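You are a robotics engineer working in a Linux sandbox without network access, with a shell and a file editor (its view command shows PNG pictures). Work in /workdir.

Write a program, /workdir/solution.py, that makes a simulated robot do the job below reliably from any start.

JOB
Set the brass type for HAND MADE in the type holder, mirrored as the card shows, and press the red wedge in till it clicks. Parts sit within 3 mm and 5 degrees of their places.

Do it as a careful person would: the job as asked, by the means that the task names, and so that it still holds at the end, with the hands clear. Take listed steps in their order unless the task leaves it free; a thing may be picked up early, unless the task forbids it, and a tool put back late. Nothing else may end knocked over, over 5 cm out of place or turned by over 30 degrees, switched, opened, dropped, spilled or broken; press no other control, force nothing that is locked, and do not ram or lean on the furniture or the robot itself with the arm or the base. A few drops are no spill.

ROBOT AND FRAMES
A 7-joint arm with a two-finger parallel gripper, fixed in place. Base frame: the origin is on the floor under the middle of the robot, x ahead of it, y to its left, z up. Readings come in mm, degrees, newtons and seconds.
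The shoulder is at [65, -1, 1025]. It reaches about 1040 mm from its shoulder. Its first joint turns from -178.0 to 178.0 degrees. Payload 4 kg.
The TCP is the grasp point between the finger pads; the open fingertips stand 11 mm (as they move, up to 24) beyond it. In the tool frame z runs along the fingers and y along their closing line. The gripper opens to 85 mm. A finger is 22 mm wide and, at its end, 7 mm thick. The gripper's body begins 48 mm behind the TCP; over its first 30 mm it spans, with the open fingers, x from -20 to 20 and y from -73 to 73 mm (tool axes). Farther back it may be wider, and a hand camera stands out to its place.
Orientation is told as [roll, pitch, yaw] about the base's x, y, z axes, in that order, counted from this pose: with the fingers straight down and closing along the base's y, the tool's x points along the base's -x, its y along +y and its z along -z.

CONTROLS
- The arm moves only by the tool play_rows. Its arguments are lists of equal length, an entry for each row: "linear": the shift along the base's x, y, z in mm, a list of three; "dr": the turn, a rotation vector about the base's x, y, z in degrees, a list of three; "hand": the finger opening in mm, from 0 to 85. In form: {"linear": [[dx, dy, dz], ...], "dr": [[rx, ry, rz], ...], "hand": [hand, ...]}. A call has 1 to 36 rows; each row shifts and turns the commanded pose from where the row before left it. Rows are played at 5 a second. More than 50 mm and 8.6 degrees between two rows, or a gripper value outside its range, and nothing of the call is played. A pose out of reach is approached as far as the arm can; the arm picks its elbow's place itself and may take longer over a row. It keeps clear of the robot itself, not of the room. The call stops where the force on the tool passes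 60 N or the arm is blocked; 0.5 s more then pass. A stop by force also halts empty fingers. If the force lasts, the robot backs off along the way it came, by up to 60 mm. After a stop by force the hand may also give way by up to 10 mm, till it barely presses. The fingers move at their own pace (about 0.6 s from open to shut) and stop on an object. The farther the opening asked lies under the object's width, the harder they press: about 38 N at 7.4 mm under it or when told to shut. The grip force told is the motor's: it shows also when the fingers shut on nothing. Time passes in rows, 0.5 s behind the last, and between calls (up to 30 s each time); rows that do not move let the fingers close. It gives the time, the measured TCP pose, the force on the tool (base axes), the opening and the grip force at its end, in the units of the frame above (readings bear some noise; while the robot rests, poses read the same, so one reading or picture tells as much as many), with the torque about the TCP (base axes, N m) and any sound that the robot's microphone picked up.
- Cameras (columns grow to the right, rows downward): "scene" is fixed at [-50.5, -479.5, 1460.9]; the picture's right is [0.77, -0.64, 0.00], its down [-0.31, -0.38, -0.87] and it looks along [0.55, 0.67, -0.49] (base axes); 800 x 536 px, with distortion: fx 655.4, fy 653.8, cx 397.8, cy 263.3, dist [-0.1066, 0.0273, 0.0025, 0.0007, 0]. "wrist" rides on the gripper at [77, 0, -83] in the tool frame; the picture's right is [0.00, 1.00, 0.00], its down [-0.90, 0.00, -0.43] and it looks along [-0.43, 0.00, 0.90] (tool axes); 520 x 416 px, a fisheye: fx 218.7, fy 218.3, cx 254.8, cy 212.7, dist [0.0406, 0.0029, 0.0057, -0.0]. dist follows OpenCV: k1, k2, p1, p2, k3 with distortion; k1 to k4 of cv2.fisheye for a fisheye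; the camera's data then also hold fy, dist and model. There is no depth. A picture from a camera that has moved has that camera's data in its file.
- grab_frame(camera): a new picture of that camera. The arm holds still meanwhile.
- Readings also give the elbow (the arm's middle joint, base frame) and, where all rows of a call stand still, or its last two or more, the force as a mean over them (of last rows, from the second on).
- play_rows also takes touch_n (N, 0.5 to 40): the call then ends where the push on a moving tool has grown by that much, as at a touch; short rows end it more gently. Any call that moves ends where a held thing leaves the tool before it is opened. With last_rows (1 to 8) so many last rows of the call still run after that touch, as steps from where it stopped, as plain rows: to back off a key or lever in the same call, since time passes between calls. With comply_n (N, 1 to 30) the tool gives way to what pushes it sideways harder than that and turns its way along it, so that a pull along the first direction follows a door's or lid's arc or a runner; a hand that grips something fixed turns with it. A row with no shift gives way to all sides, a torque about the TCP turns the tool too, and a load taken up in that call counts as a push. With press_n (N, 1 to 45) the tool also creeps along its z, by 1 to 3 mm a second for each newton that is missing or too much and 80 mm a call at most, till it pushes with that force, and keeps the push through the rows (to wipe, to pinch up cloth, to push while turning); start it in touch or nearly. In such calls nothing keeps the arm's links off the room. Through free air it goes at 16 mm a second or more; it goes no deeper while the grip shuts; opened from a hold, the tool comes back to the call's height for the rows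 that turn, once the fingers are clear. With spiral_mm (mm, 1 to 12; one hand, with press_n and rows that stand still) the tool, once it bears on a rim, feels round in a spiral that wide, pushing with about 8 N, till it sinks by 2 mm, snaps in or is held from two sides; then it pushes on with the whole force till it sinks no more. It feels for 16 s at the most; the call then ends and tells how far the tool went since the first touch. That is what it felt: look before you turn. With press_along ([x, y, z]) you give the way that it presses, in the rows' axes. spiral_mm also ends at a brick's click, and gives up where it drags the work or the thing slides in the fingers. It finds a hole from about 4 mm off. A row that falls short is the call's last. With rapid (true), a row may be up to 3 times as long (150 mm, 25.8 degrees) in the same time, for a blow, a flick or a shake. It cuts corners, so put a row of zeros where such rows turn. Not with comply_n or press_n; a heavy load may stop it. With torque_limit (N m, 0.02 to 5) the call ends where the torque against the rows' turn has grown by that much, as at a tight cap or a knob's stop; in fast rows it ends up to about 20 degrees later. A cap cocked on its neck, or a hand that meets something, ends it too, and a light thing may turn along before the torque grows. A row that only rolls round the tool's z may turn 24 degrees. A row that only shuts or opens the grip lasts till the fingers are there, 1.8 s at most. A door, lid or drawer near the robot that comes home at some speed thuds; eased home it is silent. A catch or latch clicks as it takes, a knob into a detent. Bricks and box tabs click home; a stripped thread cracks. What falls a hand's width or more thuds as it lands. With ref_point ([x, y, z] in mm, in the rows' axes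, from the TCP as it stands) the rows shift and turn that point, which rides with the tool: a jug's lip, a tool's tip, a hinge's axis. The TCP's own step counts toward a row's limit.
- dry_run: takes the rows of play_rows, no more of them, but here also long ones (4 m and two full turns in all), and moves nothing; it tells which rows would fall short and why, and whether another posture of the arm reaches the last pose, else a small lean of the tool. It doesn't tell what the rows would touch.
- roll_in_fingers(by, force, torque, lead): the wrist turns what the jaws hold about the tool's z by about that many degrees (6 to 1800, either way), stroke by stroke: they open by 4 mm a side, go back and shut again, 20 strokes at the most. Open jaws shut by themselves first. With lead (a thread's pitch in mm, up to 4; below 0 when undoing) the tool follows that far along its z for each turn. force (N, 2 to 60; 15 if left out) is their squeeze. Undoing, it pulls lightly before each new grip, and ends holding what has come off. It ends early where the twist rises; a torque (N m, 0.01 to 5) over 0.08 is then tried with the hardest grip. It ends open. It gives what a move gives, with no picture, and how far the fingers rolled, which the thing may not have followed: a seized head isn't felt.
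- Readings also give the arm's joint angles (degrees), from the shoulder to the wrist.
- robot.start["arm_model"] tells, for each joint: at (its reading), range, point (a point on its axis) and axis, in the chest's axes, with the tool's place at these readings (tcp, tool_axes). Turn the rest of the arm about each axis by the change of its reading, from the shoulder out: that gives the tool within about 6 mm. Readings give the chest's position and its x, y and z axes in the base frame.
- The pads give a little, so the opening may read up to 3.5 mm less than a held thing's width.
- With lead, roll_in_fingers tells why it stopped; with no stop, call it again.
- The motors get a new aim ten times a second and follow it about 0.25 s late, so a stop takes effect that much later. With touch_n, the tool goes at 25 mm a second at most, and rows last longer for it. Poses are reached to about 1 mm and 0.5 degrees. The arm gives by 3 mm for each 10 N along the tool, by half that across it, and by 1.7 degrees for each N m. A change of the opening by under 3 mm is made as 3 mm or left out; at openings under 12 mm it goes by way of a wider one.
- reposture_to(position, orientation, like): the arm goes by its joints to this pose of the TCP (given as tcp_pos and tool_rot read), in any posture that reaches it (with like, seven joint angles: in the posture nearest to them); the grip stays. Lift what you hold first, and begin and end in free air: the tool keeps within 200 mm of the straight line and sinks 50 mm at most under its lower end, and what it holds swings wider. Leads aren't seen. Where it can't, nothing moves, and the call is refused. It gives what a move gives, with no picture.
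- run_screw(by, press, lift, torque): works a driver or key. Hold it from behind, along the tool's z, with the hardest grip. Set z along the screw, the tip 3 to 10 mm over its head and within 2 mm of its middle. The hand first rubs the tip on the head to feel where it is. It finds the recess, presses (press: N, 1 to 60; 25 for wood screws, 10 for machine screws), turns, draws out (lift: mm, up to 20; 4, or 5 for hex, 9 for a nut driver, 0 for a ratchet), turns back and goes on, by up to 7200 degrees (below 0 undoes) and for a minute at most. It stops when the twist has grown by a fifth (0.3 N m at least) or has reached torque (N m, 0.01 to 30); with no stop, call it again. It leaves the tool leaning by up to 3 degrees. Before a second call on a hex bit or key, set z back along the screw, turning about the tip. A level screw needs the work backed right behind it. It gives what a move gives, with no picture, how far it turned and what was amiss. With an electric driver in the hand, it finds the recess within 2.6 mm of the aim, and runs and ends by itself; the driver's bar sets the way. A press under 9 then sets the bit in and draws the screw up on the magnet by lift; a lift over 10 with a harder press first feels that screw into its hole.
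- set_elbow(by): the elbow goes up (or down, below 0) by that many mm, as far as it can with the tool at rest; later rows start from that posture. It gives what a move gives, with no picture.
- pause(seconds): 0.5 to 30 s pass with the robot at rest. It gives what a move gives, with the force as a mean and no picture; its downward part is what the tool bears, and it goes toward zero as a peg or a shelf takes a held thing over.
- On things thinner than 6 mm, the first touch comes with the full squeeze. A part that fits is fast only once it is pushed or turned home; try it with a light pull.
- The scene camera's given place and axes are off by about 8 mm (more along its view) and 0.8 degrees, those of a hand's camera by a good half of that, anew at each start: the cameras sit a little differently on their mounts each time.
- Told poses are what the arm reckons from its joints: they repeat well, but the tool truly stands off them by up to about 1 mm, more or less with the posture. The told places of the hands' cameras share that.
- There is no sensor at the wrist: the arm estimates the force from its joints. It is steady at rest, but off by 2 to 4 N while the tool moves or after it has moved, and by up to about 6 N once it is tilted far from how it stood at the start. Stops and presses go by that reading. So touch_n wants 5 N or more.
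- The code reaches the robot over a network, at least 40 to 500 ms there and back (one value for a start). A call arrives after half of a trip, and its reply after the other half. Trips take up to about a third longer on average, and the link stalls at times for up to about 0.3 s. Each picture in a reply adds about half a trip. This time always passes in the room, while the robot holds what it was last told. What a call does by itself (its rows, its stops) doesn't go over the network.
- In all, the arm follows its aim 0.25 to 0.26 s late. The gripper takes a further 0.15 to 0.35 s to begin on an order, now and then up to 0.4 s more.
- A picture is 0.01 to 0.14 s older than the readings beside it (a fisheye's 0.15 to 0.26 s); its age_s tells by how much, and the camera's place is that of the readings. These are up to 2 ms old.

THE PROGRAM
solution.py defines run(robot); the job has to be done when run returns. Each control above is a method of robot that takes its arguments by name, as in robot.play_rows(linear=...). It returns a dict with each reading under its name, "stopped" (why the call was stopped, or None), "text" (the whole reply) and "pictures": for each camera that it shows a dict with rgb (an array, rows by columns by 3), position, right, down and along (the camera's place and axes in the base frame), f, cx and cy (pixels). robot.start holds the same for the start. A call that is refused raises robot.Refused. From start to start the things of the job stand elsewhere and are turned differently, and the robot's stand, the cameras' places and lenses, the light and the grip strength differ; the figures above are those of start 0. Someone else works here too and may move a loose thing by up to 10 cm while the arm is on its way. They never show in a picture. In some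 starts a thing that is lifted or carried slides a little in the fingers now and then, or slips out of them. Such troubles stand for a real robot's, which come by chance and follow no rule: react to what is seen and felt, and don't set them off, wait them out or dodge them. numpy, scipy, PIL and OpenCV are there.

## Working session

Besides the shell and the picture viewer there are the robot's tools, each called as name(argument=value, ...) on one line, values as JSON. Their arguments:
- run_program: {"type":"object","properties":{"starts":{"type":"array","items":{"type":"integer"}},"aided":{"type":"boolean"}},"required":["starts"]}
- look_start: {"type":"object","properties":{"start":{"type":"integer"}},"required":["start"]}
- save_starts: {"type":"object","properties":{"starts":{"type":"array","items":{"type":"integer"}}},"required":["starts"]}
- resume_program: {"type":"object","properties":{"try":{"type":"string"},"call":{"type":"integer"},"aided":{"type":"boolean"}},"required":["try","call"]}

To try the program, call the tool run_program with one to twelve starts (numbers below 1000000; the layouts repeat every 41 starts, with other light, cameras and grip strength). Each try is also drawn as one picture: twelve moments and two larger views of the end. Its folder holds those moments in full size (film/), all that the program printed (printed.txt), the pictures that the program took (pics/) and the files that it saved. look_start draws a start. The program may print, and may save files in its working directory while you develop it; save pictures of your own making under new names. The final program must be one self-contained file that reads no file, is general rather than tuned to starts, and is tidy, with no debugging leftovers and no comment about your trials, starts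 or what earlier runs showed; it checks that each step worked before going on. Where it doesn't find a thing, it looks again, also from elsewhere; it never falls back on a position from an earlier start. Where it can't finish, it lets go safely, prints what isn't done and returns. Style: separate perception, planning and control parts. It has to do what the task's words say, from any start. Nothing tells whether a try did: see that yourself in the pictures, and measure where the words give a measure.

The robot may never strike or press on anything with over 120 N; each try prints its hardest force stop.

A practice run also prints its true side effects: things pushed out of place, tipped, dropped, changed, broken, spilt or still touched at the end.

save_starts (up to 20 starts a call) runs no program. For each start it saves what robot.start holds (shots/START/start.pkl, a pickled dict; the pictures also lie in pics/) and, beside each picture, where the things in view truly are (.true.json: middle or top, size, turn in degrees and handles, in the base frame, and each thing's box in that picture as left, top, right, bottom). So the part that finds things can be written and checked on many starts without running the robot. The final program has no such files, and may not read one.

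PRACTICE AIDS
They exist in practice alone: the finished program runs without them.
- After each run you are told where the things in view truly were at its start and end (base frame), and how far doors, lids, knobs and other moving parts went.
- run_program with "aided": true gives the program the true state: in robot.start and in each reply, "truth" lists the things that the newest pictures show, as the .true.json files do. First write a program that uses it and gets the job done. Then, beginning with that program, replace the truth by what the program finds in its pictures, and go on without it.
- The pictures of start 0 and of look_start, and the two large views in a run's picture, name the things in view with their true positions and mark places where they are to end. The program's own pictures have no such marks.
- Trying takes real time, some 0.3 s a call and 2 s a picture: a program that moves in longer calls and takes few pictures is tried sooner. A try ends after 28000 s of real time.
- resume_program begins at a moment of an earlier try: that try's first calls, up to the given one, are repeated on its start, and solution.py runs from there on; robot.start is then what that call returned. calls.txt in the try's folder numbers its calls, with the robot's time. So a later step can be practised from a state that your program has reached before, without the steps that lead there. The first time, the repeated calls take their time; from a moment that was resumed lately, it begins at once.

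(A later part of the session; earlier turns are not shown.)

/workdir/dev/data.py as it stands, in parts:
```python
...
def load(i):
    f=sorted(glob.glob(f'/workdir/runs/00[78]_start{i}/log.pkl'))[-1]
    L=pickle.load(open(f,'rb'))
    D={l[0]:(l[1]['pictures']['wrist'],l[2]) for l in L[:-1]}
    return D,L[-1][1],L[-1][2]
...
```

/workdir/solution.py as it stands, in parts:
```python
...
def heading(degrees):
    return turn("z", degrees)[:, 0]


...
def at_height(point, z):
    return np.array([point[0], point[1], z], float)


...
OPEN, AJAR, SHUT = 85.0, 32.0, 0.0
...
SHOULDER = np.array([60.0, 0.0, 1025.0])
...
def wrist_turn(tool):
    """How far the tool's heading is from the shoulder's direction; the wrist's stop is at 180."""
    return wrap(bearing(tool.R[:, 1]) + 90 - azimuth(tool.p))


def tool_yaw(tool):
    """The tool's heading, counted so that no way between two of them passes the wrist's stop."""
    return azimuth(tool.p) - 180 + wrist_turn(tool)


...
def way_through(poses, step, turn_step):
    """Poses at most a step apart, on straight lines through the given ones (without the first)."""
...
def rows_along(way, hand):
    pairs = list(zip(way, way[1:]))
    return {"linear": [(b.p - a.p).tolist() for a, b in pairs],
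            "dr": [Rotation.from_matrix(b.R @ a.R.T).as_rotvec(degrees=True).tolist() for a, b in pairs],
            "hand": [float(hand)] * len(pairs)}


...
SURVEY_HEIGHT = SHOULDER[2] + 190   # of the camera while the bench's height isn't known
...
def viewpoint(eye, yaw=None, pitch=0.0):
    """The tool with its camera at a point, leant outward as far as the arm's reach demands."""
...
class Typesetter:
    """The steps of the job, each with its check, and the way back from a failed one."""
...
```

run_program(starts=[485,496,507,518,529,540,551,562,573,584,595,606], aided=false)

```text
start 485: the program ran to its end; ended at 446 s after 232 calls; force stops 0; side effects: none; picture: runs/052_start485/film.png
truly, at the start (base frame, mm): type holder middle [612.0, 254.0, 903.0], turned -46.0 degrees; letter h type block middle [341.0, 511.0, 902.0], turned -64.0 degrees; letter a type block middle [248.0, 588.0, 902.0], turned 117.0 degrees; letter n type block middle [372.0, 582.0, 902.0], turned -71.0 degrees; letter d type block middle [311.0, 439.0, 902.0], turned -65.0 degrees; blank type block middle [300.0, 610.0, 900.0], turned -62.0 degrees; letter m type block middle [414.0, 482.0, 902.0], turned -70.0 degrees; letter a type block middle [321.0, 560.0, 902.0], turned -63.0 degrees; letter d type block middle [351.0, 632.0, 902.0], turned 110.0 degrees; letter e type block middle [290.0, 489.0, 902.0], turned 21.0 degrees; locking wedge middle [472.0, 225.0, 893.0], turned -179.0 degrees; letter l type block middle [362.0, 461.0, 902.0], turned 115.0 degrees; letter t type block middle [269.0, 539.0, 902.0], turned -70.0 degrees; letter k type block middle [393.0, 532.0, 902.0], turned -63.0 degrees; type tray middle [331.0, 535.0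, 889.0], turned -67.0 degrees
truly, at the end (base frame, mm): type holder middle [613.0, 254.0, 903.0], turned -46.0 degrees; letter h type block middle [622.0, 243.0, 923.0], turned -46.0 degrees; letter a type block middle [612.0, 255.0, 923.0], turned -46.0 degrees; letter n type block middle [601.0, 266.0, 923.0], turned -46.0 degrees; letter d type block middle [591.0, 277.0, 923.0], turned -46.0 degrees; blank type block middle [582.0, 286.0, 921.0], turned -46.0 degrees; letter m type block middle [572.0, 297.0, 923.0], turned -46.0 degrees; letter a type block middle [560.0, 309.0, 923.0], turned -46.0 degrees; letter d type block middle [549.0, 320.0, 923.0], turned -46.0 degrees; letter e type block middle [539.0, 330.0, 923.0], turned -46.0 degrees; locking wedge middle [529.0, 342.0, 927.0], turned -46.0 degrees; letter l type block middle [362.0, 461.0, 902.0], turned 115.0 degrees; setting card middle [669.0, 359.0, 945.0], turned -45.0 degrees; letter k type block middle [393.0, 532.0, 902.0], turned -63.0 degrees; type tray middle [331.0, 535.0, 889.0], turned -67.0 degrees; letter t type block middle [269.0, 539.0, 902.0], turned -70.0 degrees
truly, parts that move: gauge lift key slides from 0 (shut) to 16 (open) mm: -0 at the start, -0 to -0 on the way, -0 at the end; hot stamping press ram slides from 0 (shut) to 65 (open) mm: -0 at the start, -0 to -0 on the way, -0 at the end; gauge foot slides from 0 (shut) to 16 (open) mm: -0 at the start, -0 to -0 on the way, -0 at the end; burnisher switch turns from 0 (shut) to 50 (open) degrees: -0 at the start, -0 to -0 on the way, -0 at the end; burnishing wheel turns from 0 (shut) to 360 (open) degrees: 0 at the start, 0 to 0 on the way, 0 at the end
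The type is set and the wedge has clicked in.

start 496: the program ran to its end; ended at 527 s after 271 calls; force stops 0; side effects: none; picture: runs/052_start496/film.png
truly, at the start (base frame, mm): type holder middle [459.0, 340.0, 903.0], turned -45.0 degrees; letter h type block middle [249.0, 556.0, 902.0], turned -18.0 degrees; letter a type block middle [128.0, 543.0, 902.0], turned 163.0 degrees; letter n type block middle [219.0, 628.0, 902.0], turned -25.0 degrees; letter d type block middle [279.0, 484.0, 902.0], turned -19.0 degrees; blank type block middle [149.0, 595.0, 900.0], turned -16.0 degrees; letter m type block middle [320.0, 589.0, 902.0], turned -24.0 degrees; letter a type block middle [199.0, 576.0, 902.0], turned -17.0 degrees; letter d type block middle [169.0, 647.0, 902.0], turned 156.0 degrees; letter e type block middle [229.0, 504.0, 902.0], turned 67.0 degrees; locking wedge middle [322.0, 340.0, 893.0], turned 32.0 degrees; setting card middle [563.0, 394.0, 945.0], turned -45.0 degrees
truly, at the end (base frame, mm): type holder middle [459.0, 340.0, 903.0], turned -45.0 degrees; letter h type block middle [469.0, 330.0, 923.0], turned -45.0 degrees; letter a type block middle [459.0, 341.0, 923.0], turned -45.0 degrees; letter n type block middle [448.0, 352.0, 923.0], turned -45.0 degrees; letter d type block middle [437.0, 362.0, 923.0], turned -45.0 degrees; blank type block middle [428.0, 372.0, 921.0], turned -45.0 degrees; letter m type block middle [418.0, 382.0, 923.0], turned -45.0 degrees; letter a type block middle [406.0, 394.0, 923.0], turned -45.0 degrees; letter d type block middle [395.0, 405.0, 923.0], turned -45.0 degrees; letter e type block middle [385.0, 415.0, 923.0], turned -45.0 degrees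; locking wedge middle [374.0, 427.0, 927.0], turned -46.0 degrees; letter l type block middle [300.0, 536.0, 902.0], turned 161.0 degrees; letter t type block middle [179.0, 523.0, 902.0], turned -24.0 degrees; setting card middle [563.0, 394.0, 945.0], turned -45.0 degrees; type tray middle [224.0, 566.0, 889.0], turned -21.0 degrees; letter k type block middle [270.0, 608.0, 902.0], turned -17.0 degrees
truly, parts that move: gauge lift key slides from 0 (shut) to 16 (open) mm: -0 at the start, -0 to -0 on the way, -0 at the end; burnisher switch turns from 0 (shut) to 50 (open) degrees: -0 at the start, -0 to -0 on the way, -0 at the end; burnishing wheel turns from 0 (shut) to 360 (open) degrees: 0 at the start, 0 to 0 on the way, 0 at the end; gauge foot slides from 0 (shut) to 16 (open) mm: -0 at the start, -0 to -0 on the way, -0 at the end
Setback: the arm stopped in row 7: the held thing left the tool; the commanded pose is now the measured one.
The type is set and the wedge has clicked in.

start 507: the program ran to its end; ended at 550 s after 265 calls; force stops 0; side effects: none; picture: runs/052_start507/film.png
truly, at the start (base frame, mm): type holder middle [453.0, 276.0, 903.0], turned 141.0 degrees; letter h type block middle [239.0, 509.0, 902.0], turned -19.0 degrees; letter a type block middle [118.0, 497.0, 902.0], turned 162.0 degrees; letter n type block middle [209.0, 581.0, 902.0], turned -26.0 degrees; letter d type block middle [268.0, 437.0, 902.0], turned -20.0 degrees; blank type block middle [139.0, 549.0, 900.0], turned -17.0 degrees; letter m type block middle [310.0, 541.0, 902.0], turned -25.0 degrees; letter a type block middle [189.0, 529.0, 902.0], turned -18.0 degrees; letter d type block middle [159.0, 601.0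, 902.0], turned 155.0 degrees; letter e type block middle [218.0, 457.0, 902.0], turned 66.0 degrees; locking wedge middle [309.0, 296.0, 893.0], turned -104.0 degrees; letter t type block middle [168.0, 477.0, 902.0], turned -25.0 degrees; letter l type block middle [289.0, 489.0, 902.0], turned 160.0 degrees; type tray middle [214.0, 519.0, 889.0], turned -22.0 degrees; letter k type block middle [260.0, 561.0, 902.0], turned -18.0 degrees; wooden edge slicker middle [405.0, 623.0, 897.0], turned -43.0 degrees
truly, at the end (base frame, mm): type holder middle [461.0, 210.0, 903.0], turned 139.0 degrees; letter h type block middle [450.0, 220.0, 923.0], turned 139.0 degrees; letter a type block middle [462.0, 209.0, 923.0], turned 139.0 degrees; letter n type block middle [473.0, 199.0, 923.0], turned 139.0 degrees; letter d type block middle [485.0, 189.0, 923.0], turned 139.0 degrees; blank type block middle [495.0, 181.0, 921.0], turned 139.0 degrees; letter m type block middle [505.0, 171.0, 923.0], turned 139.0 degrees; letter a type block middle [518.0, 160.0, 923.0], turned 139.0 degrees; letter d type block middle [530.0, 150.0, 923.0], turned 140.0 degrees; letter e type block middle [541.0, 140.0, 923.0], turned 139.0 degrees; locking wedge middle [553.0, 130.0, 927.0], turned 139.0 degrees; setting card middle [563.0, 323.0, 945.0], turned -45.0 degrees
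truly, parts that move: gauge lift key slides from 0 (shut) to 16 (open) mm: -0 at the start, -0 to -0 on the way, -0 at the end; burnisher switch turns from 0 (shut) to 50 (open) degrees: -0 at the start, -0 to -0 on the way, -0 at the end; gauge foot slides from 0 (shut) to 16 (open) mm: -0 at the start, -0 to -0 on the way, -0 at the end; burnishing wheel turns from 0 (shut) to 360 (open) degrees: 0 at the start, 0 to 0 on the way, 0 at the end
Setback: the holder didn't stay in place while it was felt.
The type is set and the wedge has clicked in.

start 518: the program ran to its end; ended at 534 s after 280 calls; force stops 0; side effects: none; picture: runs/052_start518/film.png
truly, at the start (base frame, mm): type holder middle [435.0, 239.0, 903.0], turned -48.0 degrees; letter h type block middle [216.0, 480.0, 902.0], turned -31.0 degrees; letter a type block middle [95.0, 495.0, 902.0], turned 150.0 degrees; letter n type block middle [202.0, 557.0, 902.0], turned -38.0 degrees; letter d type block middle [229.0, 404.0, 902.0], turned -32.0 degrees; blank type block middle [126.0, 541.0, 900.0], turned -29.0 degrees; letter m type block middle [292.0, 496.0, 902.0], turned -37.0 degrees; letter a type block middle [171.0, 511.0, 902.0], turned -30.0 degrees; letter d type block middle [158.0, 587.0, 902.0], turned 143.0 degrees; letter e type block middle [184.0, 434.0, 902.0], turned 54.0 degrees; locking wedge middle [266.0, 274.0, 893.0], turned 7.0 degrees; letter t type block middle [139.0, 464.0, 902.0], turned -37.0 degrees; type tray middle [193.0, 496.0, 889.0], turned -34.0 degrees; letter l type block middle [260.0, 450.0, 902.0], turned 148.0 degrees; letter k type block middle [247.0, 527.0, 902.0], turned -30.0 degrees
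truly, at the end (base frame, mm): type holder middle [435.0, 239.0, 903.0], turned -48.0 degrees; letter h type block middle [444.0, 228.0, 923.0], turned -48.0 degrees; letter a type block middle [434.0, 239.0, 923.0], turned -48.0 degrees; letter n type block middle [424.0, 251.0, 923.0], turned -48.0 degrees; letter d type block middle [413.0, 262.0, 923.0], turned -48.0 degrees; blank type block middle [404.0, 271.0, 921.0], turned -48.0 degrees; letter m type block middle [395.0, 282.0, 923.0], turned -48.0 degrees; letter a type block middle [383.0, 295.0, 923.0], turned -48.0 degrees; letter d type block middle [373.0, 306.0, 923.0], turned -48.0 degrees; letter e type block middle [363.0, 316.0, 923.0], turned -48.0 degrees; locking wedge middle [352.0, 328.0, 926.0], turned -46.0 degrees; letter l type block middle [260.0, 450.0, 902.0], turned 148.0 degrees; letter t type block middle [139.0, 464.0, 902.0], turned -37.0 degrees; setting card middle [563.0, 323.0, 945.0], turned -45.0 degrees; type tray middle [193.0, 496.0, 889.0], turned -34.0 degrees; letter k type block middle [247.0, 527.0, 902.0], turned -30.0 degrees
truly, parts that move: gauge lift key slides from 0 (shut) to 16 (open) mm: -0 at the start, -0 to -0 on the way, -0 at the end; burnisher switch turns from 0 (shut) to 50 (open) degrees: -0 at the start, -0 to -0 on the way, -0 at the end; gauge foot slides from 0 (shut) to 16 (open) mm: -0 at the start, -0 to -0 on the way, -0 at the end; top drawer slides from 0 (shut) to 475 (open) mm: 0 at the start, 0 to 0 on the way, 0 at the end; burnishing wheel turns from 0 (shut) to 360 (open) degrees: 0 at the start, 0 to 0 on the way, 0 at the end
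Setback: the letter A isn't where it was.
The type is set and the wedge has clicked in.

start 529: the program ran to its end; ended at 421 s after 232 calls; force stops 0; side effects: none; picture: runs/052_start529/film.png
truly, at the start (base frame, mm): type holder middle [452.0, 262.0, 903.0], turned -41.0 degrees; letter h type block middle [240.0, 486.0, 902.0], turned -35.0 degrees; letter a type block middle [120.0, 509.0, 902.0], turned 146.0 degrees; letter n type block middle [232.0, 564.0, 902.0], turned -42.0 degrees; letter d type block middle [247.0, 409.0, 902.0], turned -36.0 degrees; blank type block middle [155.0, 553.0, 900.0], turned -33.0 degrees; letter m type block middle [317.0, 497.0, 902.0], turned -41.0 degrees; letter a type block middle [197.0, 520.0, 902.0], turned -34.0 degrees; letter d type block middle [189.0, 597.0, 902.0], turned 139.0 degrees; letter e type block middle [205.0, 442.0, 902.0], turned 50.0 degrees; locking wedge middle [356.0, 246.0, 893.0], turned -179.0 degrees; letter t type block middle [163.0, 476.0, 902.0], turned -41.0 degrees; type tray middle [218.0, 503.0, 889.0], turned -38.0 degrees; letter l type block middle [282.0, 453.0, 902.0], turned 144.0 degrees; letter k type block middle [274.0, 530.0, 902.0], turned -34.0 degrees
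truly, at the end (base frame, mm): type holder middle [452.0, 262.0, 903.0], turned -41.0 degrees; letter h type block middle [462.0, 253.0, 923.0], turned -41.0 degrees; letter a type block middle [451.0, 263.0, 923.0], turned -41.0 degrees; letter n type block middle [439.0, 273.0, 923.0], turned -41.0 degrees; letter d type block middle [428.0, 283.0, 923.0], turned -41.0 degrees; blank type block middle [418.0, 292.0, 921.0], turned -41.0 degrees; letter m type block middle [407.0, 301.0, 923.0], turned -41.0 degrees; letter a type block middle [395.0, 312.0, 923.0], turned -41.0 degrees; letter d type block middle [383.0, 323.0, 923.0], turned -41.0 degrees; letter e type block middle [373.0, 332.0, 923.0], turned -41.0 degrees; locking wedge middle [360.0, 343.0, 927.0], turned -42.0 degrees; letter l type block middle [282.0, 453.0, 902.0], turned 144.0 degrees; setting card middle [563.0, 323.0, 945.0], turned -45.0 degrees; letter t type block middle [163.0, 476.0, 902.0], turned -41.0 degrees; type tray middle [218.0, 503.0, 889.0], turned -38.0 degrees; letter k type block middle [274.0, 530.0, 902.0], turned -34.0 degrees
truly, parts that move: gauge lift key slides from 0 (shut) to 16 (open) mm: -0 at the start, -0 to -0 on the way, -0 at the end; burnisher switch turns from 0 (shut) to 50 (open) degrees: -0 at the start, -0 to -0 on the way, -0 at the end; gauge foot slides from 0 (shut) to 16 (open) mm: -0 at the start, -0 to -0 on the way, -0 at the end; burnishing wheel turns from 0 (shut) to 360 (open) degrees: 0 at the start, 0 to 0 on the way, 0 at the end
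The type is set and the wedge has clicked in.

start 540: the program ran to its end; ended at 471 s after 266 calls; force stops 0; side effects: none; picture: runs/052_start540/film.png
truly, at the start (base frame, mm): type holder middle [448.0, 320.0, 903.0], turned -57.0 degrees; letter h type block middle [258.0, 568.0, 902.0], turned -43.0 degrees; letter a type block middle [143.0, 607.0, 902.0], turned 138.0 degrees; letter n type block middle [261.0, 646.0, 902.0], turned -50.0 degrees; letter d type block middle [255.0, 491.0, 902.0], turned -44.0 degrees; blank type block middle [183.0, 646.0, 900.0], turned -41.0 degrees; letter m type block middle [336.0, 569.0, 902.0], turned -49.0 degrees; letter a type block middle [220.0, 607.0, 902.0], turned -42.0 degrees; letter d type block middle [223.0, 685.0, 902.0], turned 131.0 degrees; letter e type block middle [218.0, 530.0, 902.0], turned 42.0 degrees; locking wedge middle [296.0, 338.0, 893.0], turned -92.0 degrees; setting card middle [588.0, 449.0, 945.0], turned -45.0 degrees
truly, at the end (base frame, mm): type holder middle [448.0, 320.0, 903.0], turned -57.0 degrees; letter h type block middle [457.0, 308.0, 923.0], turned -57.0 degrees; letter a type block middle [448.0, 321.0, 923.0], turned -57.0 degrees; letter n type block middle [439.0, 334.0, 923.0], turned -57.0 degrees; letter d type block middle [431.0, 346.0, 923.0], turned -57.0 degrees; blank type block middle [424.0, 357.0, 921.0], turned -57.0 degrees; letter m type block middle [416.0, 369.0, 923.0], turned -57.0 degrees; letter a type block middle [406.0, 383.0, 923.0], turned -57.0 degrees; letter d type block middle [398.0, 396.0, 923.0], turned -57.0 degrees; letter e type block middle [390.0, 409.0, 923.0], turned -56.0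 degrees; locking wedge middle [381.0, 421.0, 927.0], turned -56.0 degrees; letter l type block middle [296.0, 530.0, 902.0], turned 136.0 degrees; letter t type block middle [180.0, 568.0, 902.0], turned -49.0 degrees; type tray middle [239.0, 588.0, 889.0], turned -46.0 degrees; letter k type block middle [298.0, 607.0, 902.0], turned -42.0 degrees; setting card middle [588.0, 449.0, 945.0], turned -45.0 degrees
truly, parts that move: gauge lift key slides from 0 (shut) to 16 (open) mm: -0 at the start, -0 to -0 on the way, -0 at the end; burnisher switch turns from 0 (shut) to 50 (open) degrees: -0 at the start, -0 to -0 on the way, -0 at the end; gauge foot slides from 0 (shut) to 16 (open) mm: -0 at the start, -0 to -0 on the way, -0 at the end
Setback: something has come to lie beside the wedge.
The type is set and the wedge has clicked in.

start 551: the program ran to its end; ended at 409 s after 230 calls; force stops 0; side effects: none; picture: runs/052_start551/film.png
truly, at the start (base frame, mm): type holder middle [440.0, 249.0, 903.0], turned -29.0 degrees; letter h type block middle [199.0, 499.0, 902.0], turned -36.0 degrees; letter a type block middle [80.0, 524.0, 902.0], turned 145.0 degrees; letter n type block middle [193.0, 577.0, 902.0], turned -43.0 degrees; letter d type block middle [206.0, 421.0, 902.0], turned -37.0 degrees; blank type block middle [116.0, 567.0, 900.0], turned -34.0 degrees; letter m type block middle [276.0, 508.0, 902.0], turned -42.0 degrees; letter a type block middle [157.0, 533.0, 902.0], turned -35.0 degrees; letter d type block middle [151.0, 611.0, 902.0], turned 138.0 degrees; letter e type block middle [164.0, 456.0, 902.0], turned 49.0 degrees; locking wedge middle [272.0, 353.0, 893.0], turned -22.0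 degrees; setting card middle [528.0, 359.0, 945.0], turned -45.0 degrees; letter l type block middle [241.0, 465.0, 902.0], turned 143.0 degrees; belt end blank middle [642.0, 402.0, 887.0], turned -42.0 degrees
truly, at the end (base frame, mm): type holder middle [440.0, 249.0, 903.0], turned -29.0 degrees; letter h type block middle [452.0, 242.0, 923.0], turned -29.0 degrees; letter a type block middle [439.0, 249.0, 923.0], turned -29.0 degrees; letter n type block middle [425.0, 257.0, 923.0], turned -29.0 degrees; letter d type block middle [412.0, 264.0, 923.0], turned -29.0 degrees; blank type block middle [401.0, 270.0, 921.0], turned -29.0 degrees; letter m type block middle [388.0, 278.0, 923.0], turned -29.0 degrees; letter a type block middle [374.0, 286.0, 923.0], turned -29.0 degrees; letter d type block middle [360.0, 293.0, 923.0], turned -29.0 degrees; letter e type block middle [347.0, 300.0, 923.0], turned -29.0 degrees; locking wedge middle [334.0, 308.0, 927.0], turned -29.0 degrees; setting card middle [528.0, 359.0, 945.0], turned -45.0 degrees; letter l type block middle [241.0, 465.0, 902.0], turned 143.0 degrees; letter t type block middle [122.0, 490.0, 902.0], turned -42.0 degrees; letter k type block middle [235.0, 542.0, 902.0], turned -35.0 degrees; type tray middle [178.0, 516.0, 889.0], turned -39.0 degrees
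truly, parts that move: gauge lift key slides from 0 (shut) to 16 (open) mm: -0 at the start, -0 to -0 on the way, -0 at the end; burnisher switch turns from 0 (shut) to 50 (open) degrees: -0 at the start, -0 to -0 on the way, -0 at the end; burnishing wheel turns from 0 (shut) to 360 (open) degrees: 0 at the start, 0 to 0 on the way, 0 at the end; gauge foot slides from 0 (shut) to 16 (open) mm: -0 at the start, -0 to -0 on the way, -0 at the end
The type is set and the wedge has clicked in.

start 562: the program ran to its end; ended at 400 s after 233 calls; force stops 0; side effects: none; picture: runs/052_start562/film.png
truly, at the start (base frame, mm): type holder middle [442.0, 247.0, 903.0], turned -55.0 degrees; letter h type block middle [188.0, 526.0, 902.0], turned -50.0 degrees; letter a type block middle [79.0, 578.0, 902.0], turned 131.0 degrees; letter n type block middle [201.0, 603.0, 902.0], turned -57.0 degrees; letter d type block middle [176.0, 449.0, 902.0], turned -51.0 degrees; blank type block middle [123.0, 612.0, 900.0], turned -48.0 degrees; letter m type block middle [266.0, 517.0, 902.0], turned -56.0 degrees; letter a type block middle [156.0, 569.0, 902.0], turned -49.0 degrees; letter d type block middle [168.0, 646.0, 902.0], turned 124.0 degrees; letter e type block middle [144.0, 492.0, 902.0], turned 35.0 degrees; locking wedge middle [314.0, 231.0, 893.0], turned -154.0 degrees; letter l type block middle [221.0, 483.0, 902.0], turned 129.0 degrees; letter t type block middle [111.0, 535.0, 902.0], turned -56.0 degrees; type tray middle [172.0, 548.0, 889.0], turned -53.0 degrees; letter k type block middle [233.0, 560.0, 902.0], turned -49.0 degrees; setting card middle [521.0, 360.0, 945.0], turned -42.0 degrees
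truly, at the end (base frame, mm): type holder middle [442.0, 247.0, 903.0], turned -55.0 degrees; letter h type block middle [450.0, 236.0, 923.0], turned -55.0 degrees; letter a type block middle [398.0, 310.0, 923.0], turned -55.0 degrees; letter n type block middle [432.0, 261.0, 923.0], turned -55.0 degrees; letter d type block middle [424.0, 273.0, 923.0], turned -55.0 degrees; blank type block middle [416.0, 284.0, 921.0], turned -55.0 degrees; letter m type block middle [408.0, 296.0, 923.0], turned -55.0 degrees; letter a type block middle [441.0, 248.0, 923.0], turned -55.0 degrees; letter d type block middle [389.0, 322.0, 923.0], turned -55.0 degrees; letter e type block middle [381.0, 334.0, 923.0], turned -56.0 degrees; locking wedge middle [372.0, 347.0, 927.0], turned 125.0 degrees; letter l type block middle [221.0, 483.0, 902.0], turned 129.0 degrees; setting card middle [521.0, 360.0, 945.0], turned -42.0 degrees; letter k type block middle [233.0, 560.0, 902.0], turned -49.0 degrees; type tray middle [172.0, 548.0, 889.0], turned -53.0 degrees; letter t type block middle [111.0, 535.0, 902.0], turned -56.0 degrees
truly, parts that move: gauge lift key slides from 0 (shut) to 16 (open) mm: -0 at the start, -0 to -0 on the way, -0 at the end; burnisher switch turns from 0 (shut) to 50 (open) degrees: -0 at the start, -0 to -0 on the way, -0 at the end; burnishing wheel turns from 0 (shut) to 360 (open) degrees: 0 at the start, 0 to 0 on the way, 0 at the end; gauge foot slides from 0 (shut) to 16 (open) mm: -0 at the start, -0 to -0 on the way, -0 at the end
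The type is set and the wedge has clicked in.

start 573: the program ran to its end; ended at 438 s after 248 calls; force stops 0; side effects: none; picture: runs/052_start573/film.png
truly, at the start (base frame, mm): type holder middle [432.0, 249.0, 903.0], turned -45.0 degrees; letter h type block middle [185.0, 448.0, 902.0], turned -67.0 degrees; letter a type block middle [95.0, 530.0, 902.0], turned 114.0 degrees; letter n type block middle [219.0, 519.0, 902.0], turned -74.0 degrees; letter d type block middle [152.0, 378.0, 902.0], turned -68.0 degrees; blank type block middle [148.0, 550.0, 900.0], turned -65.0 degrees; letter m type block middle [257.0, 417.0, 902.0], turned -73.0 degrees; letter a type block middle [166.0, 499.0, 902.0], turned -66.0 degrees; letter d type block middle [200.0, 569.0, 902.0], turned 107.0 degrees; letter e type block middle [133.0, 429.0, 902.0], turned 18.0 degrees; locking wedge middle [368.0, 218.0, 893.0], turned -73.0 degrees; letter l type block middle [204.0, 398.0, 902.0], turned 112.0 degrees; letter k type block middle [238.0, 468.0, 902.0], turned -66.0 degrees; type tray middle [176.0, 474.0, 889.0], turned -70.0 degrees; letter t type block middle [114.0, 479.0, 902.0], turned -73.0 degrees; wooden edge slicker middle [370.0, 588.0, 897.0], turned -43.0 degrees
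truly, at the end (base frame, mm): type holder middle [432.0, 249.0, 903.0], turned -45.0 degrees; letter h type block middle [442.0, 239.0, 923.0], turned -45.0 degrees; letter a type block middle [378.0, 303.0, 923.0], turned -45.0 degrees; letter n type block middle [420.0, 261.0, 923.0], turned -45.0 degrees; letter d type block middle [409.0, 272.0, 923.0], turned -45.0 degrees; blank type block middle [400.0, 281.0, 921.0], turned -45.0 degrees; letter m type block middle [390.0, 291.0, 923.0], turned -45.0 degrees; letter a type block middle [431.0, 250.0, 923.0], turned -45.0 degrees; letter d type block middle [367.0, 314.0, 923.0], turned -45.0 degrees; letter e type block middle [357.0, 324.0, 923.0], turned -45.0 degrees; locking wedge middle [346.0, 336.0, 927.0], turned 135.0 degrees; letter l type block middle [204.0, 398.0, 902.0], turned 112.0 degrees; setting card middle [528.0, 288.0, 945.0], turned -45.0 degrees; letter k type block middle [238.0, 468.0, 902.0], turned -66.0 degrees; type tray middle [176.0, 474.0, 889.0], turned -70.0 degrees; letter t type block middle [114.0, 479.0, 902.0], turned -73.0 degrees
truly, parts that move: gauge lift key slides from 0 (shut) to 16 (open) mm: -0 at the start, -0 to -0 on the way, -0 at the end; hot stamping press ram slides from 0 (shut) to 65 (open) mm: -0 at the start, -0 to -0 on the way, -0 at the end; burnishing wheel turns from 0 (shut) to 360 (open) degrees: 0 at the start, 0 to 0 on the way, 0 at the end; hot stamping press lever turns from 0 (shut) to 90 (open) degrees: -0 at the start, -0 to -0 on the way, -0 at the end; burnisher switch turns from 0 (shut) to 50 (open) degrees: -0 at the start, -0 to -0 on the way, -0 at the end; gauge foot slides from 0 (shut) to 16 (open) mm: -0 at the start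, -0 to -0 on the way, -0 at the end
Setback: the letter E isn't where it was.
The type is set and the wedge has clicked in.

start 584: the program ran to its end; ended at 664 s after 314 calls; force stops 0; side effects: none; picture: runs/052_start584/film.png
truly, at the start (base frame, mm): type holder middle [308.0, 329.0, 903.0], turned -51.0 degrees; letter h type block middle [133.0, 545.0, 902.0], turned -41.0 degrees; letter a type block middle [16.0, 580.0, 902.0], turned 140.0 degrees; letter n type block middle [132.0, 623.0, 902.0], turned -48.0 degrees; letter d type block middle [133.0, 468.0, 902.0], turned -42.0 degrees; blank type block middle [55.0, 620.0, 900.0], turned -39.0 degrees; letter m type block middle [210.0, 548.0, 902.0], turned -47.0 degrees; letter a type block middle [94.0, 583.0, 902.0], turned -40.0 degrees; letter d type block middle [93.0, 661.0, 902.0], turned 133.0 degrees; letter e type block middle [94.0, 505.0, 902.0], turned 44.0 degrees; locking wedge middle [240.0, 632.0, 893.0], turned 74.0 degrees; letter t type block middle [55.0, 542.0, 902.0], turned -47.0 degrees; letter l type block middle [171.0, 508.0, 902.0], turned 138.0 degrees; type tray middle [113.0, 564.0, 889.0], turned -44.0 degrees; letter k type block middle [171.0, 586.0, 902.0], turned -40.0 degrees
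truly, at the end (base frame, mm): type holder middle [308.0, 329.0, 903.0], turned -51.0 degrees; letter h type block middle [316.0, 318.0, 923.0], turned -51.0 degrees; letter a type block middle [307.0, 330.0, 923.0], turned -51.0 degrees; letter n type block middle [297.0, 342.0, 923.0], turned -51.0 degrees; letter d type block middle [288.0, 354.0, 923.0], turned -51.0 degrees; blank type block middle [280.0, 364.0, 921.0], turned -51.0 degrees; letter m type block middle [270.0, 375.0, 923.0], turned -51.0 degrees; letter a type block middle [260.0, 389.0, 923.0], turned -51.0 degrees; letter d type block middle [250.0, 401.0, 923.0], turned -51.0 degrees; letter e type block middle [242.0, 412.0, 923.0], turned -51.0 degrees; locking wedge middle [231.0, 424.0, 927.0], turned -50.0 degrees; letter l type block middle [171.0, 508.0, 902.0], turned 138.0 degrees; letter t type block middle [55.0, 543.0, 902.0], turned -47.0 degrees; type tray middle [113.0, 564.0, 889.0], turned -44.0 degrees; letter k type block middle [171.0, 586.0, 902.0], turned -40.0 degrees; setting card middle [461.0, 432.0, 945.0], turned -46.0 degrees
truly, parts that move: burnisher switch turns from 0 (shut) to 50 (open) degrees: -0 at the start, -0 to -0 on the way, -0 at the end; burnishing wheel turns from 0 (shut) to 360 (open) degrees: 0 at the start, 0 to 0 on the way, 0 at the end; gauge foot slides from 0 (shut) to 16 (open) mm: -0 at the start, -0 to -0 on the way, -0 at the end
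Setback: the arm stopped in row 6: the held thing left the tool; the commanded pose is now the measured one.
The type is set and the wedge has clicked in.

start 595: the program ran to its end; ended at 34 s after 28 calls; force stops 0; side effects: none; picture: runs/052_start595/film.png
truly, at the start (base frame, mm): type holder middle [391.0, 351.0, 903.0], turned -48.0 degrees; letter h type block middle [157.0, 566.0, 902.0], turned -23.0 degrees; letter a type block middle [36.0, 563.0, 902.0], turned 158.0 degrees; letter n type block middle [133.0, 640.0, 902.0], turned -30.0 degrees; letter d type block middle [182.0, 493.0, 902.0], turned -24.0 degrees; blank type block middle [60.0, 613.0, 900.0], turned -21.0 degrees; letter m type block middle [230.0, 594.0, 902.0], turned -29.0 degrees; letter a type block middle [109.0, 590.0, 902.0], turned -22.0 degrees; letter d type block middle [84.0, 664.0, 902.0], turned 151.0 degrees; letter e type block middle [133.0, 516.0, 902.0], turned 62.0 degrees; locking wedge middle [275.0, 345.0, 893.0], turned -107.0 degrees; letter t type block middle [85.0, 539.0, 902.0], turned -29.0 degrees; type tray middle [133.0, 578.0, 889.0], turned -26.0 degrees; letter l type block middle [206.0, 543.0, 902.0], turned 156.0 degrees; letter k type block middle [182.0, 617.0, 902.0], turned -22.0 degrees
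truly, at the end (base frame, mm): type holder middle [391.0, 351.0, 903.0], turned -48.0 degrees; letter h type block middle [157.0, 566.0, 902.0], turned -23.0 degrees; letter a type block middle [36.0, 563.0, 902.0], turned 158.0 degrees; letter n type block middle [133.0, 640.0, 902.0], turned -30.0 degrees; letter d type block middle [182.0, 493.0, 902.0], turned -24.0 degrees; blank type block middle [60.0, 613.0, 900.0], turned -21.0 degrees; letter m type block middle [230.0, 594.0, 902.0], turned -29.0 degrees; letter a type block middle [109.0, 590.0, 902.0], turned -22.0 degrees; letter d type block middle [84.0, 664.0, 902.0], turned 151.0 degrees; letter e type block middle [133.0, 516.0, 902.0], turned 62.0 degrees; locking wedge middle [275.0, 345.0, 893.0], turned -107.0 degrees; letter t type block middle [85.0, 539.0, 902.0], turned -29.0 degrees; type tray middle [133.0, 578.0, 889.0], turned -26.0 degrees; letter l type block middle [206.0, 543.0, 902.0], turned 156.0 degrees; letter k type block middle [182.0, 617.0, 902.0], turned -22.0 degrees
Setback: a pose was out of reach.
Setback: a pose was out of reach.
Setback: a pose was out of reach.
Setback: a pose was out of reach.
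Setback: a pose was out of reach.
Setback: a pose was out of reach.
Setback: a pose was out of reach.
Setback: a pose was out of reach.
Setback: a pose was out of reach.
Setback: a pose was out of reach.
Setback: a pose was out of reach.
Setback: a pose was out of reach.
Setback: a pose was out of reach.
Setback: a pose was out of reach.
Not finished: of 'HAND MADE', '' is set; the wedge is not locked.

start 606: the program ran to its end; ended at 1231 s after 612 calls; force stops 0; side effects: none; picture: runs/052_start606/film.png
truly, at the start (base frame, mm): type holder middle [416.0, 414.0, 903.0], turned -40.0 degrees; letter h type block middle [216.0, 625.0, 902.0], turned -39.0 degrees; letter a type block middle [98.0, 656.0, 902.0], turned 142.0 degrees; letter n type block middle [213.0, 702.0, 902.0], turned -46.0 degrees; letter d type block middle [218.0, 547.0, 902.0], turned -40.0 degrees; blank type block middle [136.0, 697.0, 900.0], turned -37.0 degrees; letter m type block middle [293.0, 630.0, 902.0], turned -45.0 degrees; letter a type block middle [176.0, 661.0, 902.0], turned -38.0 degrees; letter d type block middle [173.0, 739.0, 902.0], turned 135.0 degrees; letter e type block middle [178.0, 583.0, 902.0], turned 46.0 degrees; locking wedge middle [286.0, 408.0, 893.0], turned 126.0 degrees; letter l type block middle [256.0, 588.0, 902.0], turned 140.0 degrees; letter t type block middle [138.0, 619.0, 902.0], turned -45.0 degrees; type tray middle [196.0, 643.0, 889.0], turned -42.0 degrees; letter k type block middle [253.0, 666.0, 902.0], turned -38.0 degrees; setting card middle [528.0, 500.0, 945.0], turned -45.0 degrees
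truly, at the end (base frame, mm): type holder middle [416.0, 414.0, 903.0], turned -40.0 degrees; letter h type block middle [427.0, 405.0, 923.0], turned -40.0 degrees; letter a type block middle [416.0, 415.0, 923.0], turned -40.0 degrees; letter n type block middle [404.0, 424.0, 923.0], turned -40.0 degrees; letter d type block middle [392.0, 434.0, 923.0], turned -40.0 degrees; blank type block middle [382.0, 442.0, 921.0], turned 140.0 degrees; letter m type block middle [371.0, 452.0, 923.0], turned -40.0 degrees; letter a type block middle [358.0, 463.0, 923.0], turned -40.0 degrees; letter d type block middle [346.0, 473.0, 923.0], turned -40.0 degrees; letter e type block middle [335.0, 482.0, 923.0], turned -40.0 degrees; locking wedge middle [333.0, 436.0, 893.0], turned 148.0 degrees; setting card middle [528.0, 500.0, 945.0], turned -45.0 degrees; letter l type block middle [256.0, 589.0, 902.0], turned 140.0 degrees
truly, parts that move: burnisher switch turns from 0 (shut) to 50 (open) degrees: -0 at the start, -0 to -0 on the way, -0 at the end; hot stamping press ram slides from 0 (shut) to 65 (open) mm: -0 at the start, -0 to -0 on the way, -0 at the end; gauge foot slides from 0 (shut) to 16 (open) mm: -0 at the start, -0 to -0 on the way, -0 at the end; gauge lift key slides from 0 (shut) to 16 (open) mm: -0 at the start, -0 to -0 on the way, -0 at the end; burnishing wheel turns from 0 (shut) to 360 (open) degrees: 0 at the start, 0 to 0 on the way, 0 at the end
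Setback: the letter E isn't where it was.
Setback: the arm stopped in row 7: the held thing left the tool; the commanded pose is now the measured one.
Setback: there is no way to take the wedge.
Setback: there is no way to take the wedge.
Setback: there is no way to take the wedge.
Setback: there is no way to take the wedge.
Setback: there is no way to take the wedge.
Setback: there is no way to take the wedge.
Setback: there is no way to take the wedge.
Setback: there is no way to take the wedge.
Setback: there is no way to take the wedge.
Setback: there is no way to take the wedge.
Setback: there is no way to take the wedge.
Setback: there is no way to take the wedge.
Not finished: of 'HAND MADE', 'HAND MADE' is set; the wedge is not locked.
```

View /workdir/runs/052_start595/film.png

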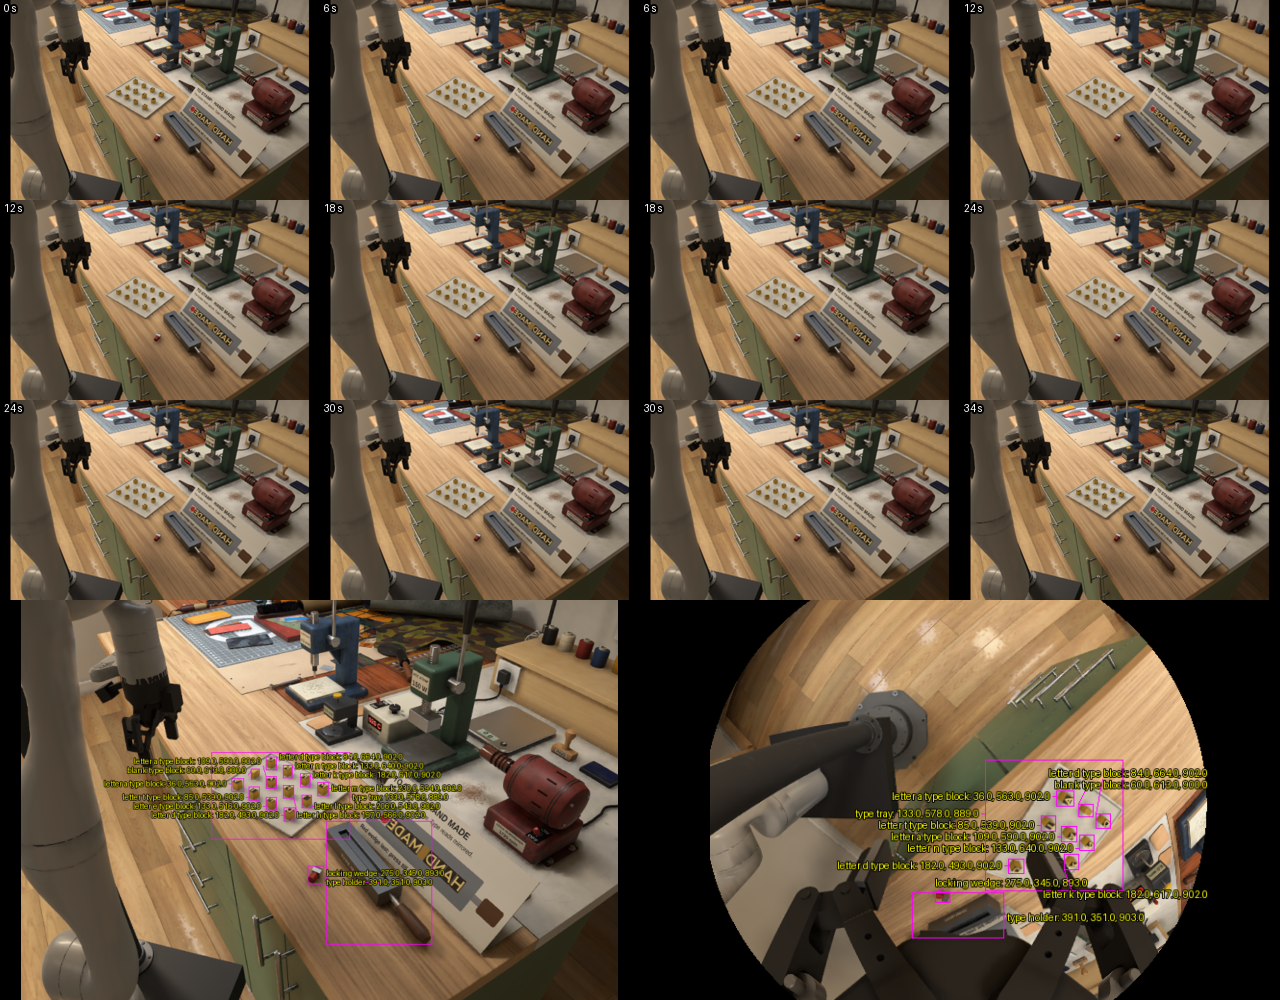

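save_starts(starts=[595])

```text
shots/595: start.pkl, pics/000_scene.true.json, pics/000_wrist.true.json
```

```bash
cd /workdir && cat runs/052_start595/calls.txt | tr '\n' ';'; python - <<'E'
import pickle,glob
s=pickle.load(open('shots/595/start.pkl','rb'))
print({k:v for k,v in s.items() if k in('tcp_pos','tool_rot','joint angles','elbow')})
print([ (j['range']) for j in s['arm_model']['joints']] if 'joints' in s['arm_model'] else s['arm_model'])
for f in sorted(glob.glob('shots/*/start.pkl'),key=lambda f:int(f.split('/')[1])):
    s=pickle.load(open(f,'rb'))
    print(f.split('/')[1],[round(v) for v in s['tcp_pos']],[round(v) for v in s['tool_rot']],[round(v) for v in s['joint angles']])
E
```

```text
1 1.0 s play_rows;2 2.3 s play_rows;3 3.4 s play_rows;4 4.8 s play_rows;5 5.8 s play_rows;6 7.2 s play_rows;7 8.3 s play_rows;8 9.6 s play_rows;9 10.8 s play_rows;10 12.2 s play_rows;11 13.2 s play_rows;12 14.6 s play_rows;13 15.7 s play_rows;14 17.0 s play_rows;15 18.1 s play_rows;16 19.4 s play_rows;17 20.5 s play_rows;18 21.8 s play_rows;19 22.9 s play_rows;20 24.2 s play_rows;21 25.4 s play_rows;22 26.7 s play_rows;23 27.8 s play_rows;24 29.1 s play_rows;25 30.2 s play_rows;26 31.5 s play_rows;27 32.6 s play_rows;28 33.9 s play_rows;{'tcp_pos': [-17.5, 376.4, 1113.3], 'tool_rot': [0.2, 0.0, 0.0], 'joint angles': [92.6, 10.0, -11.0, 83.3, 2.0, 86.8, 76.4], 'elbow': [62.1, 72.0, 1438.9]}
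{'at': [92.55, 9.99, -11.02, 83.28, 1.98, 86.76, 76.45], 'range': [[-175.0, 175.0], [-126.0, 126.0], [-175.0, 175.0], [2.0, 145.0], [-175.0, 175.0], [-117.0, 117.0], [-175.0, 175.0]], 'point': [[60.0, 0.0, -128.4], [65.4, 0.2, 0.0], [70.1, 37.0, 207.2], [62.3, 71.9, 414.6], [7.5, 272.8, 403.6], [-17.4, 375.6, 397.9], [-17.5, 376.1, 230.4]], 'axis': [[0.0, 0.0, 1.0], [-0.999, -0.0446, 0.0], [0.0077, -0.1733, -0.9848], [-0.9722, -0.2318, 0.0331], [0.2333, -0.9709, 0.0539], [-0.9723, -0.2337, -0.0014], [-0.0007, -0.0028, 1.0]], 'slides': [False, False, False, False, False, False, False], 'tcp': [-17.4, 376.5, 88.4], 'tool_axes': [[-1.0, 0.0006, -0.0007], [0.0006, 1.0, 0.0028], [0.0007, 0.0028, -1.0]]}
0 [131, 352, 1152] [0, 0, 0] [78, 6, -1, 80, 0, 93, 102]
1 [346, 148, 1142] [0, 0, 0] [16, 1, -12, 87, 0, 91, 152]
2 [251, 280, 1137] [0, 0, 0] [55, 3, -1, 86, 0, 90, 124]
3 [332, 259, 1195] [0, 0, 0] [45, 9, 2, 69, 0, 102, 137]
4 [182, 329, 1202] [0, 0, 0] [70, 6, 1, 71, 0, 103, 110]
5 [114, 358, 1171] [0, 0, 0] [84, 7, 3, 76, 0, 97, 99]
6 [267, 265, 1155] [0, 0, 0] [51, 3, -1, 83, 0, 94, 128]
7 [-4, 376, 1168] [0, 0, 0] [100, 10, 1, 74, 0, 97, 81]
8 [42, 374, 1184] [0, 0, 0] [92, 9, 0, 72, 0, 100, 88]
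9 [236, 293, 1114] [0, 0, 0] [58, 4, 0, 90, 0, 86, 121]
10 [382, 255, 1113] [0, 0, 0] [35, 14, -4, 79, 1, 88, 141]
11 [335, 253, 1188] [0, 0, 0] [41, 9, -1, 71, 0, 100, 138]
12 [189, 324, 1174] [0, 0, 0] [68, 5, 0, 78, 0, 97, 112]
13 [447, 108, 1113] [0, 0, 0] [-29, 24, -69, 79, 23, 92, 142]
14 [370, 70, 1182] [0, 0, 0] [117, -22, 74, 82, 22, 103, 140]
15 [212, 311, 1144] [0, 0, 0] [62, 4, -2, 84, 0, 92, 116]
16 [0, 377, 1170] [0, 0, 0] [100, 9, 1, 73, 0, 97, 81]
17 [364, 279, 1114] [0, 0, 0] [41, 14, -1, 79, 0, 88, 138]
18 [51, 416, 1113] [0, 0, 0] [93, 14, 2, 78, -1, 88, 89]
19 [306, 219, 1217] [0, 0, 0] [42, 4, 0, 72, 0, 105, 138]
20 [360, 111, 1185] [0, 0, 0] [122, -17, 78, 81, 17, 102, 140]
21 [238, 292, 1184] [0, 0, 0] [62, 4, 4, 77, 0, 99, 122]
22 [79, 367, 1157] [0, 0, 0] [94, 7, 9, 78, -1, 94, 94]
23 [375, 35, 1194] [0, 0, 0] [114, -24, 72, 80, 24, 107, 143]
24 [387, 248, 1113] [0, 0, 0] [32, 14, -7, 79, 2, 88, 141]
25 [277, 254, 1114] [0, 0, 0] [49, 3, 0, 91, 0, 86, 131]
26 [368, 79, 1206] [0, 0, 0] [122, -22, 74, 77, 22, 108, 139]
27 [223, 303, 1182] [0, 0, 0] [62, 4, 1, 77, 0, 98, 119]
28 [362, 104, 1186] [0, 0, 0] [121, -18, 77, 81, 18, 102, 139]
29 [307, 311, 1136] [0, 0, 0] [52, 11, 0, 77, 0, 91, 129]
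30 [-51, 373, 1113] [0, 0, 0] [82, 13, -32, 82, 6, 87, 67]
31 [219, 306, 1212] [0, 0, 0] [68, 5, 7, 70, -1, 104, 119]
32 [-98, 363, 1113] [0, 0, 0] [75, 18, -54, 80, 14, 89, 52]
33 [69, 370, 1147] [0, 0, 0] [89, 8, 1, 80, 0, 93, 92]
34 [268, 264, 1206] [0, 0, 0] [52, 4, 1, 73, 0, 103, 129]
35 [-36, 374, 1113] [0, 0, 0] [86, 11, -23, 82, 4, 87, 71]
36 [373, 47, 1177] [0, 0, 0] [116, -26, 70, 83, 26, 105, 139]
37 [-52, 373, 1114] [0, 0, 0] [82, 13, -32, 82, 7, 87, 67]
38 [341, 159, 1169] [0, 0, 0] [17, 2, -13, 82, 0, 96, 150]
39 [373, 322, 1137] [0, 0, 0] [47, 19, 2, 67, -1, 94, 135]
40 [-11, 376, 1114] [0, 0, 0] [97, 10, -5, 84, 1, 87, 79]
595 [-18, 376, 1113] [0, 0, 0] [93, 10, -11, 83, 2, 87, 76]
```

```bash
cd /workdir && cat src/*.py > solution.py && cat >> solution.py <<'E'


def run(robot):
    job = Typesetter(robot); arm = job.arm
    eye = at_height(SHOULDER + 530 * heading(86), SURVEY_HEIGHT)
    tool = viewpoint(eye, 86 - 90, 8)
    print(arm.aim.p, tool_yaw(arm.aim), wrist_turn(arm.aim), tool.p, tool_yaw(tool), wrist_turn(tool))
    way = way_through([arm.aim, arm.aim, tool, tool], 40., 8.)
    rows = rows_along([arm.aim] + way, OPEN)
    print(np.round(rows["linear"], 1).tolist(), np.round(rows["dr"], 1).tolist())
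    print(robot.dry_run(**rows)["text"])
    print(robot.play_rows(**rows)["text"])
E
```

```text
(no output)
```

resume_program(try="052_start595", call=1, aided=true)

```text
start 595: the program ran to its end; ended at 2 s after 2 calls; force stops 0; side effects: none; picture: runs/054_start595/film.png
truly, at the start (base frame, mm): type holder middle [391.0, 351.0, 903.0], turned -48.0 degrees; letter h type block middle [157.0, 566.0, 902.0], turned -23.0 degrees; letter a type block middle [36.0, 563.0, 902.0], turned 158.0 degrees; letter n type block middle [133.0, 640.0, 902.0], turned -30.0 degrees; letter d type block middle [182.0, 493.0, 902.0], turned -24.0 degrees; blank type block middle [60.0, 613.0, 900.0], turned -21.0 degrees; letter m type block middle [230.0, 594.0, 902.0], turned -29.0 degrees; letter a type block middle [109.0, 590.0, 902.0], turned -22.0 degrees; letter d type block middle [84.0, 664.0, 902.0], turned 151.0 degrees; letter e type block middle [133.0, 516.0, 902.0], turned 62.0 degrees; locking wedge middle [275.0, 345.0, 893.0], turned -107.0 degrees; letter t type block middle [85.0, 539.0, 902.0], turned -29.0 degrees; type tray middle [133.0, 578.0, 889.0], turned -26.0 degrees; letter l type block middle [206.0, 543.0, 902.0], turned 156.0 degrees; letter k type block middle [182.0, 617.0, 902.0], turned -22.0 degrees
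truly, at the end (base frame, mm): type holder middle [391.0, 351.0, 903.0], turned -48.0 degrees; letter h type block middle [157.0, 566.0, 902.0], turned -23.0 degrees; letter a type block middle [36.0, 563.0, 902.0], turned 158.0 degrees; letter n type block middle [133.0, 640.0, 902.0], turned -30.0 degrees; letter d type block middle [182.0, 493.0, 902.0], turned -24.0 degrees; blank type block middle [60.0, 613.0, 900.0], turned -21.0 degrees; letter m type block middle [230.0, 594.0, 902.0], turned -29.0 degrees; letter a type block middle [109.0, 590.0, 902.0], turned -22.0 degrees; letter d type block middle [84.0, 664.0, 902.0], turned 151.0 degrees; letter e type block middle [133.0, 516.0, 902.0], turned 62.0 degrees; locking wedge middle [275.0, 345.0, 893.0], turned -107.0 degrees; letter t type block middle [85.0, 539.0, 902.0], turned -29.0 degrees; type tray middle [133.0, 578.0, 889.0], turned -26.0 degrees; letter l type block middle [206.0, 543.0, 902.0], turned 156.0 degrees; letter k type block middle [182.0, 617.0, 902.0], turned -22.0 degrees
[ -15.7  377.9 1113.2] -1.4210854715202004e-14 78.67257441248512 [ 161.51260082  524.19575344 1122.09142152] -4.000000000000028 96.95989482322193
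[[0.0, 0.0, 0.0], [29.5, 24.4, 1.5], [29.5, 24.4, 1.5], [29.5, 24.4, 1.5], [29.5, 24.4, 1.5], [29.5, 24.4, 1.5], [29.5, 24.4, 1.5], [0.0, 0.0, 0.0]] [[0.0, 0.0, 0.0], [-0.0, 1.3, -0.7], [0.0, 1.3, -0.7], [0.0, 1.3, -0.7], [0.0, 1.3, -0.7], [0.1, 1.3, -0.7], [0.1, 1.3, -0.7], [0.0, 0.0, -0.0]]
would fall short: row 2, 3, 4, 5, 6, 7 (row 2: the arm would meet the robot's body; short by 38.0 mm and 1.0 degrees; another posture of the arm reaches the last pose)
clock: 2.3
tcp_pos: [-15.8, 377.8, 1113.2]
tool_rot: [0.2, 0.0, 0.0]
ft_force: [0.3, -1.0, -0.4]
moment: [0.18, -0.02, -0.06]
grip_width: 85.2
grip_force: 0.1
joint angles: [92.3, 10.1, -10.9, 83.1, 2.0, 86.8, 76.8]
elbow: [63.2, 73.1, 1438.9]
out of reach, approached as far as the arm can: row 2 (row 2: the arm would meet the robot's body; short by 38.0 mm and 1.0 degrees)
joints allow a turn about the tool's z of: [30.0, 0.0]
chest position: [0.1, 0.2, 1024.7]
chest axes: [[1.0, 0.0, 0.0], [0.0, 1.0, 0.0], [0.0, 0.0, 1.0]]
```

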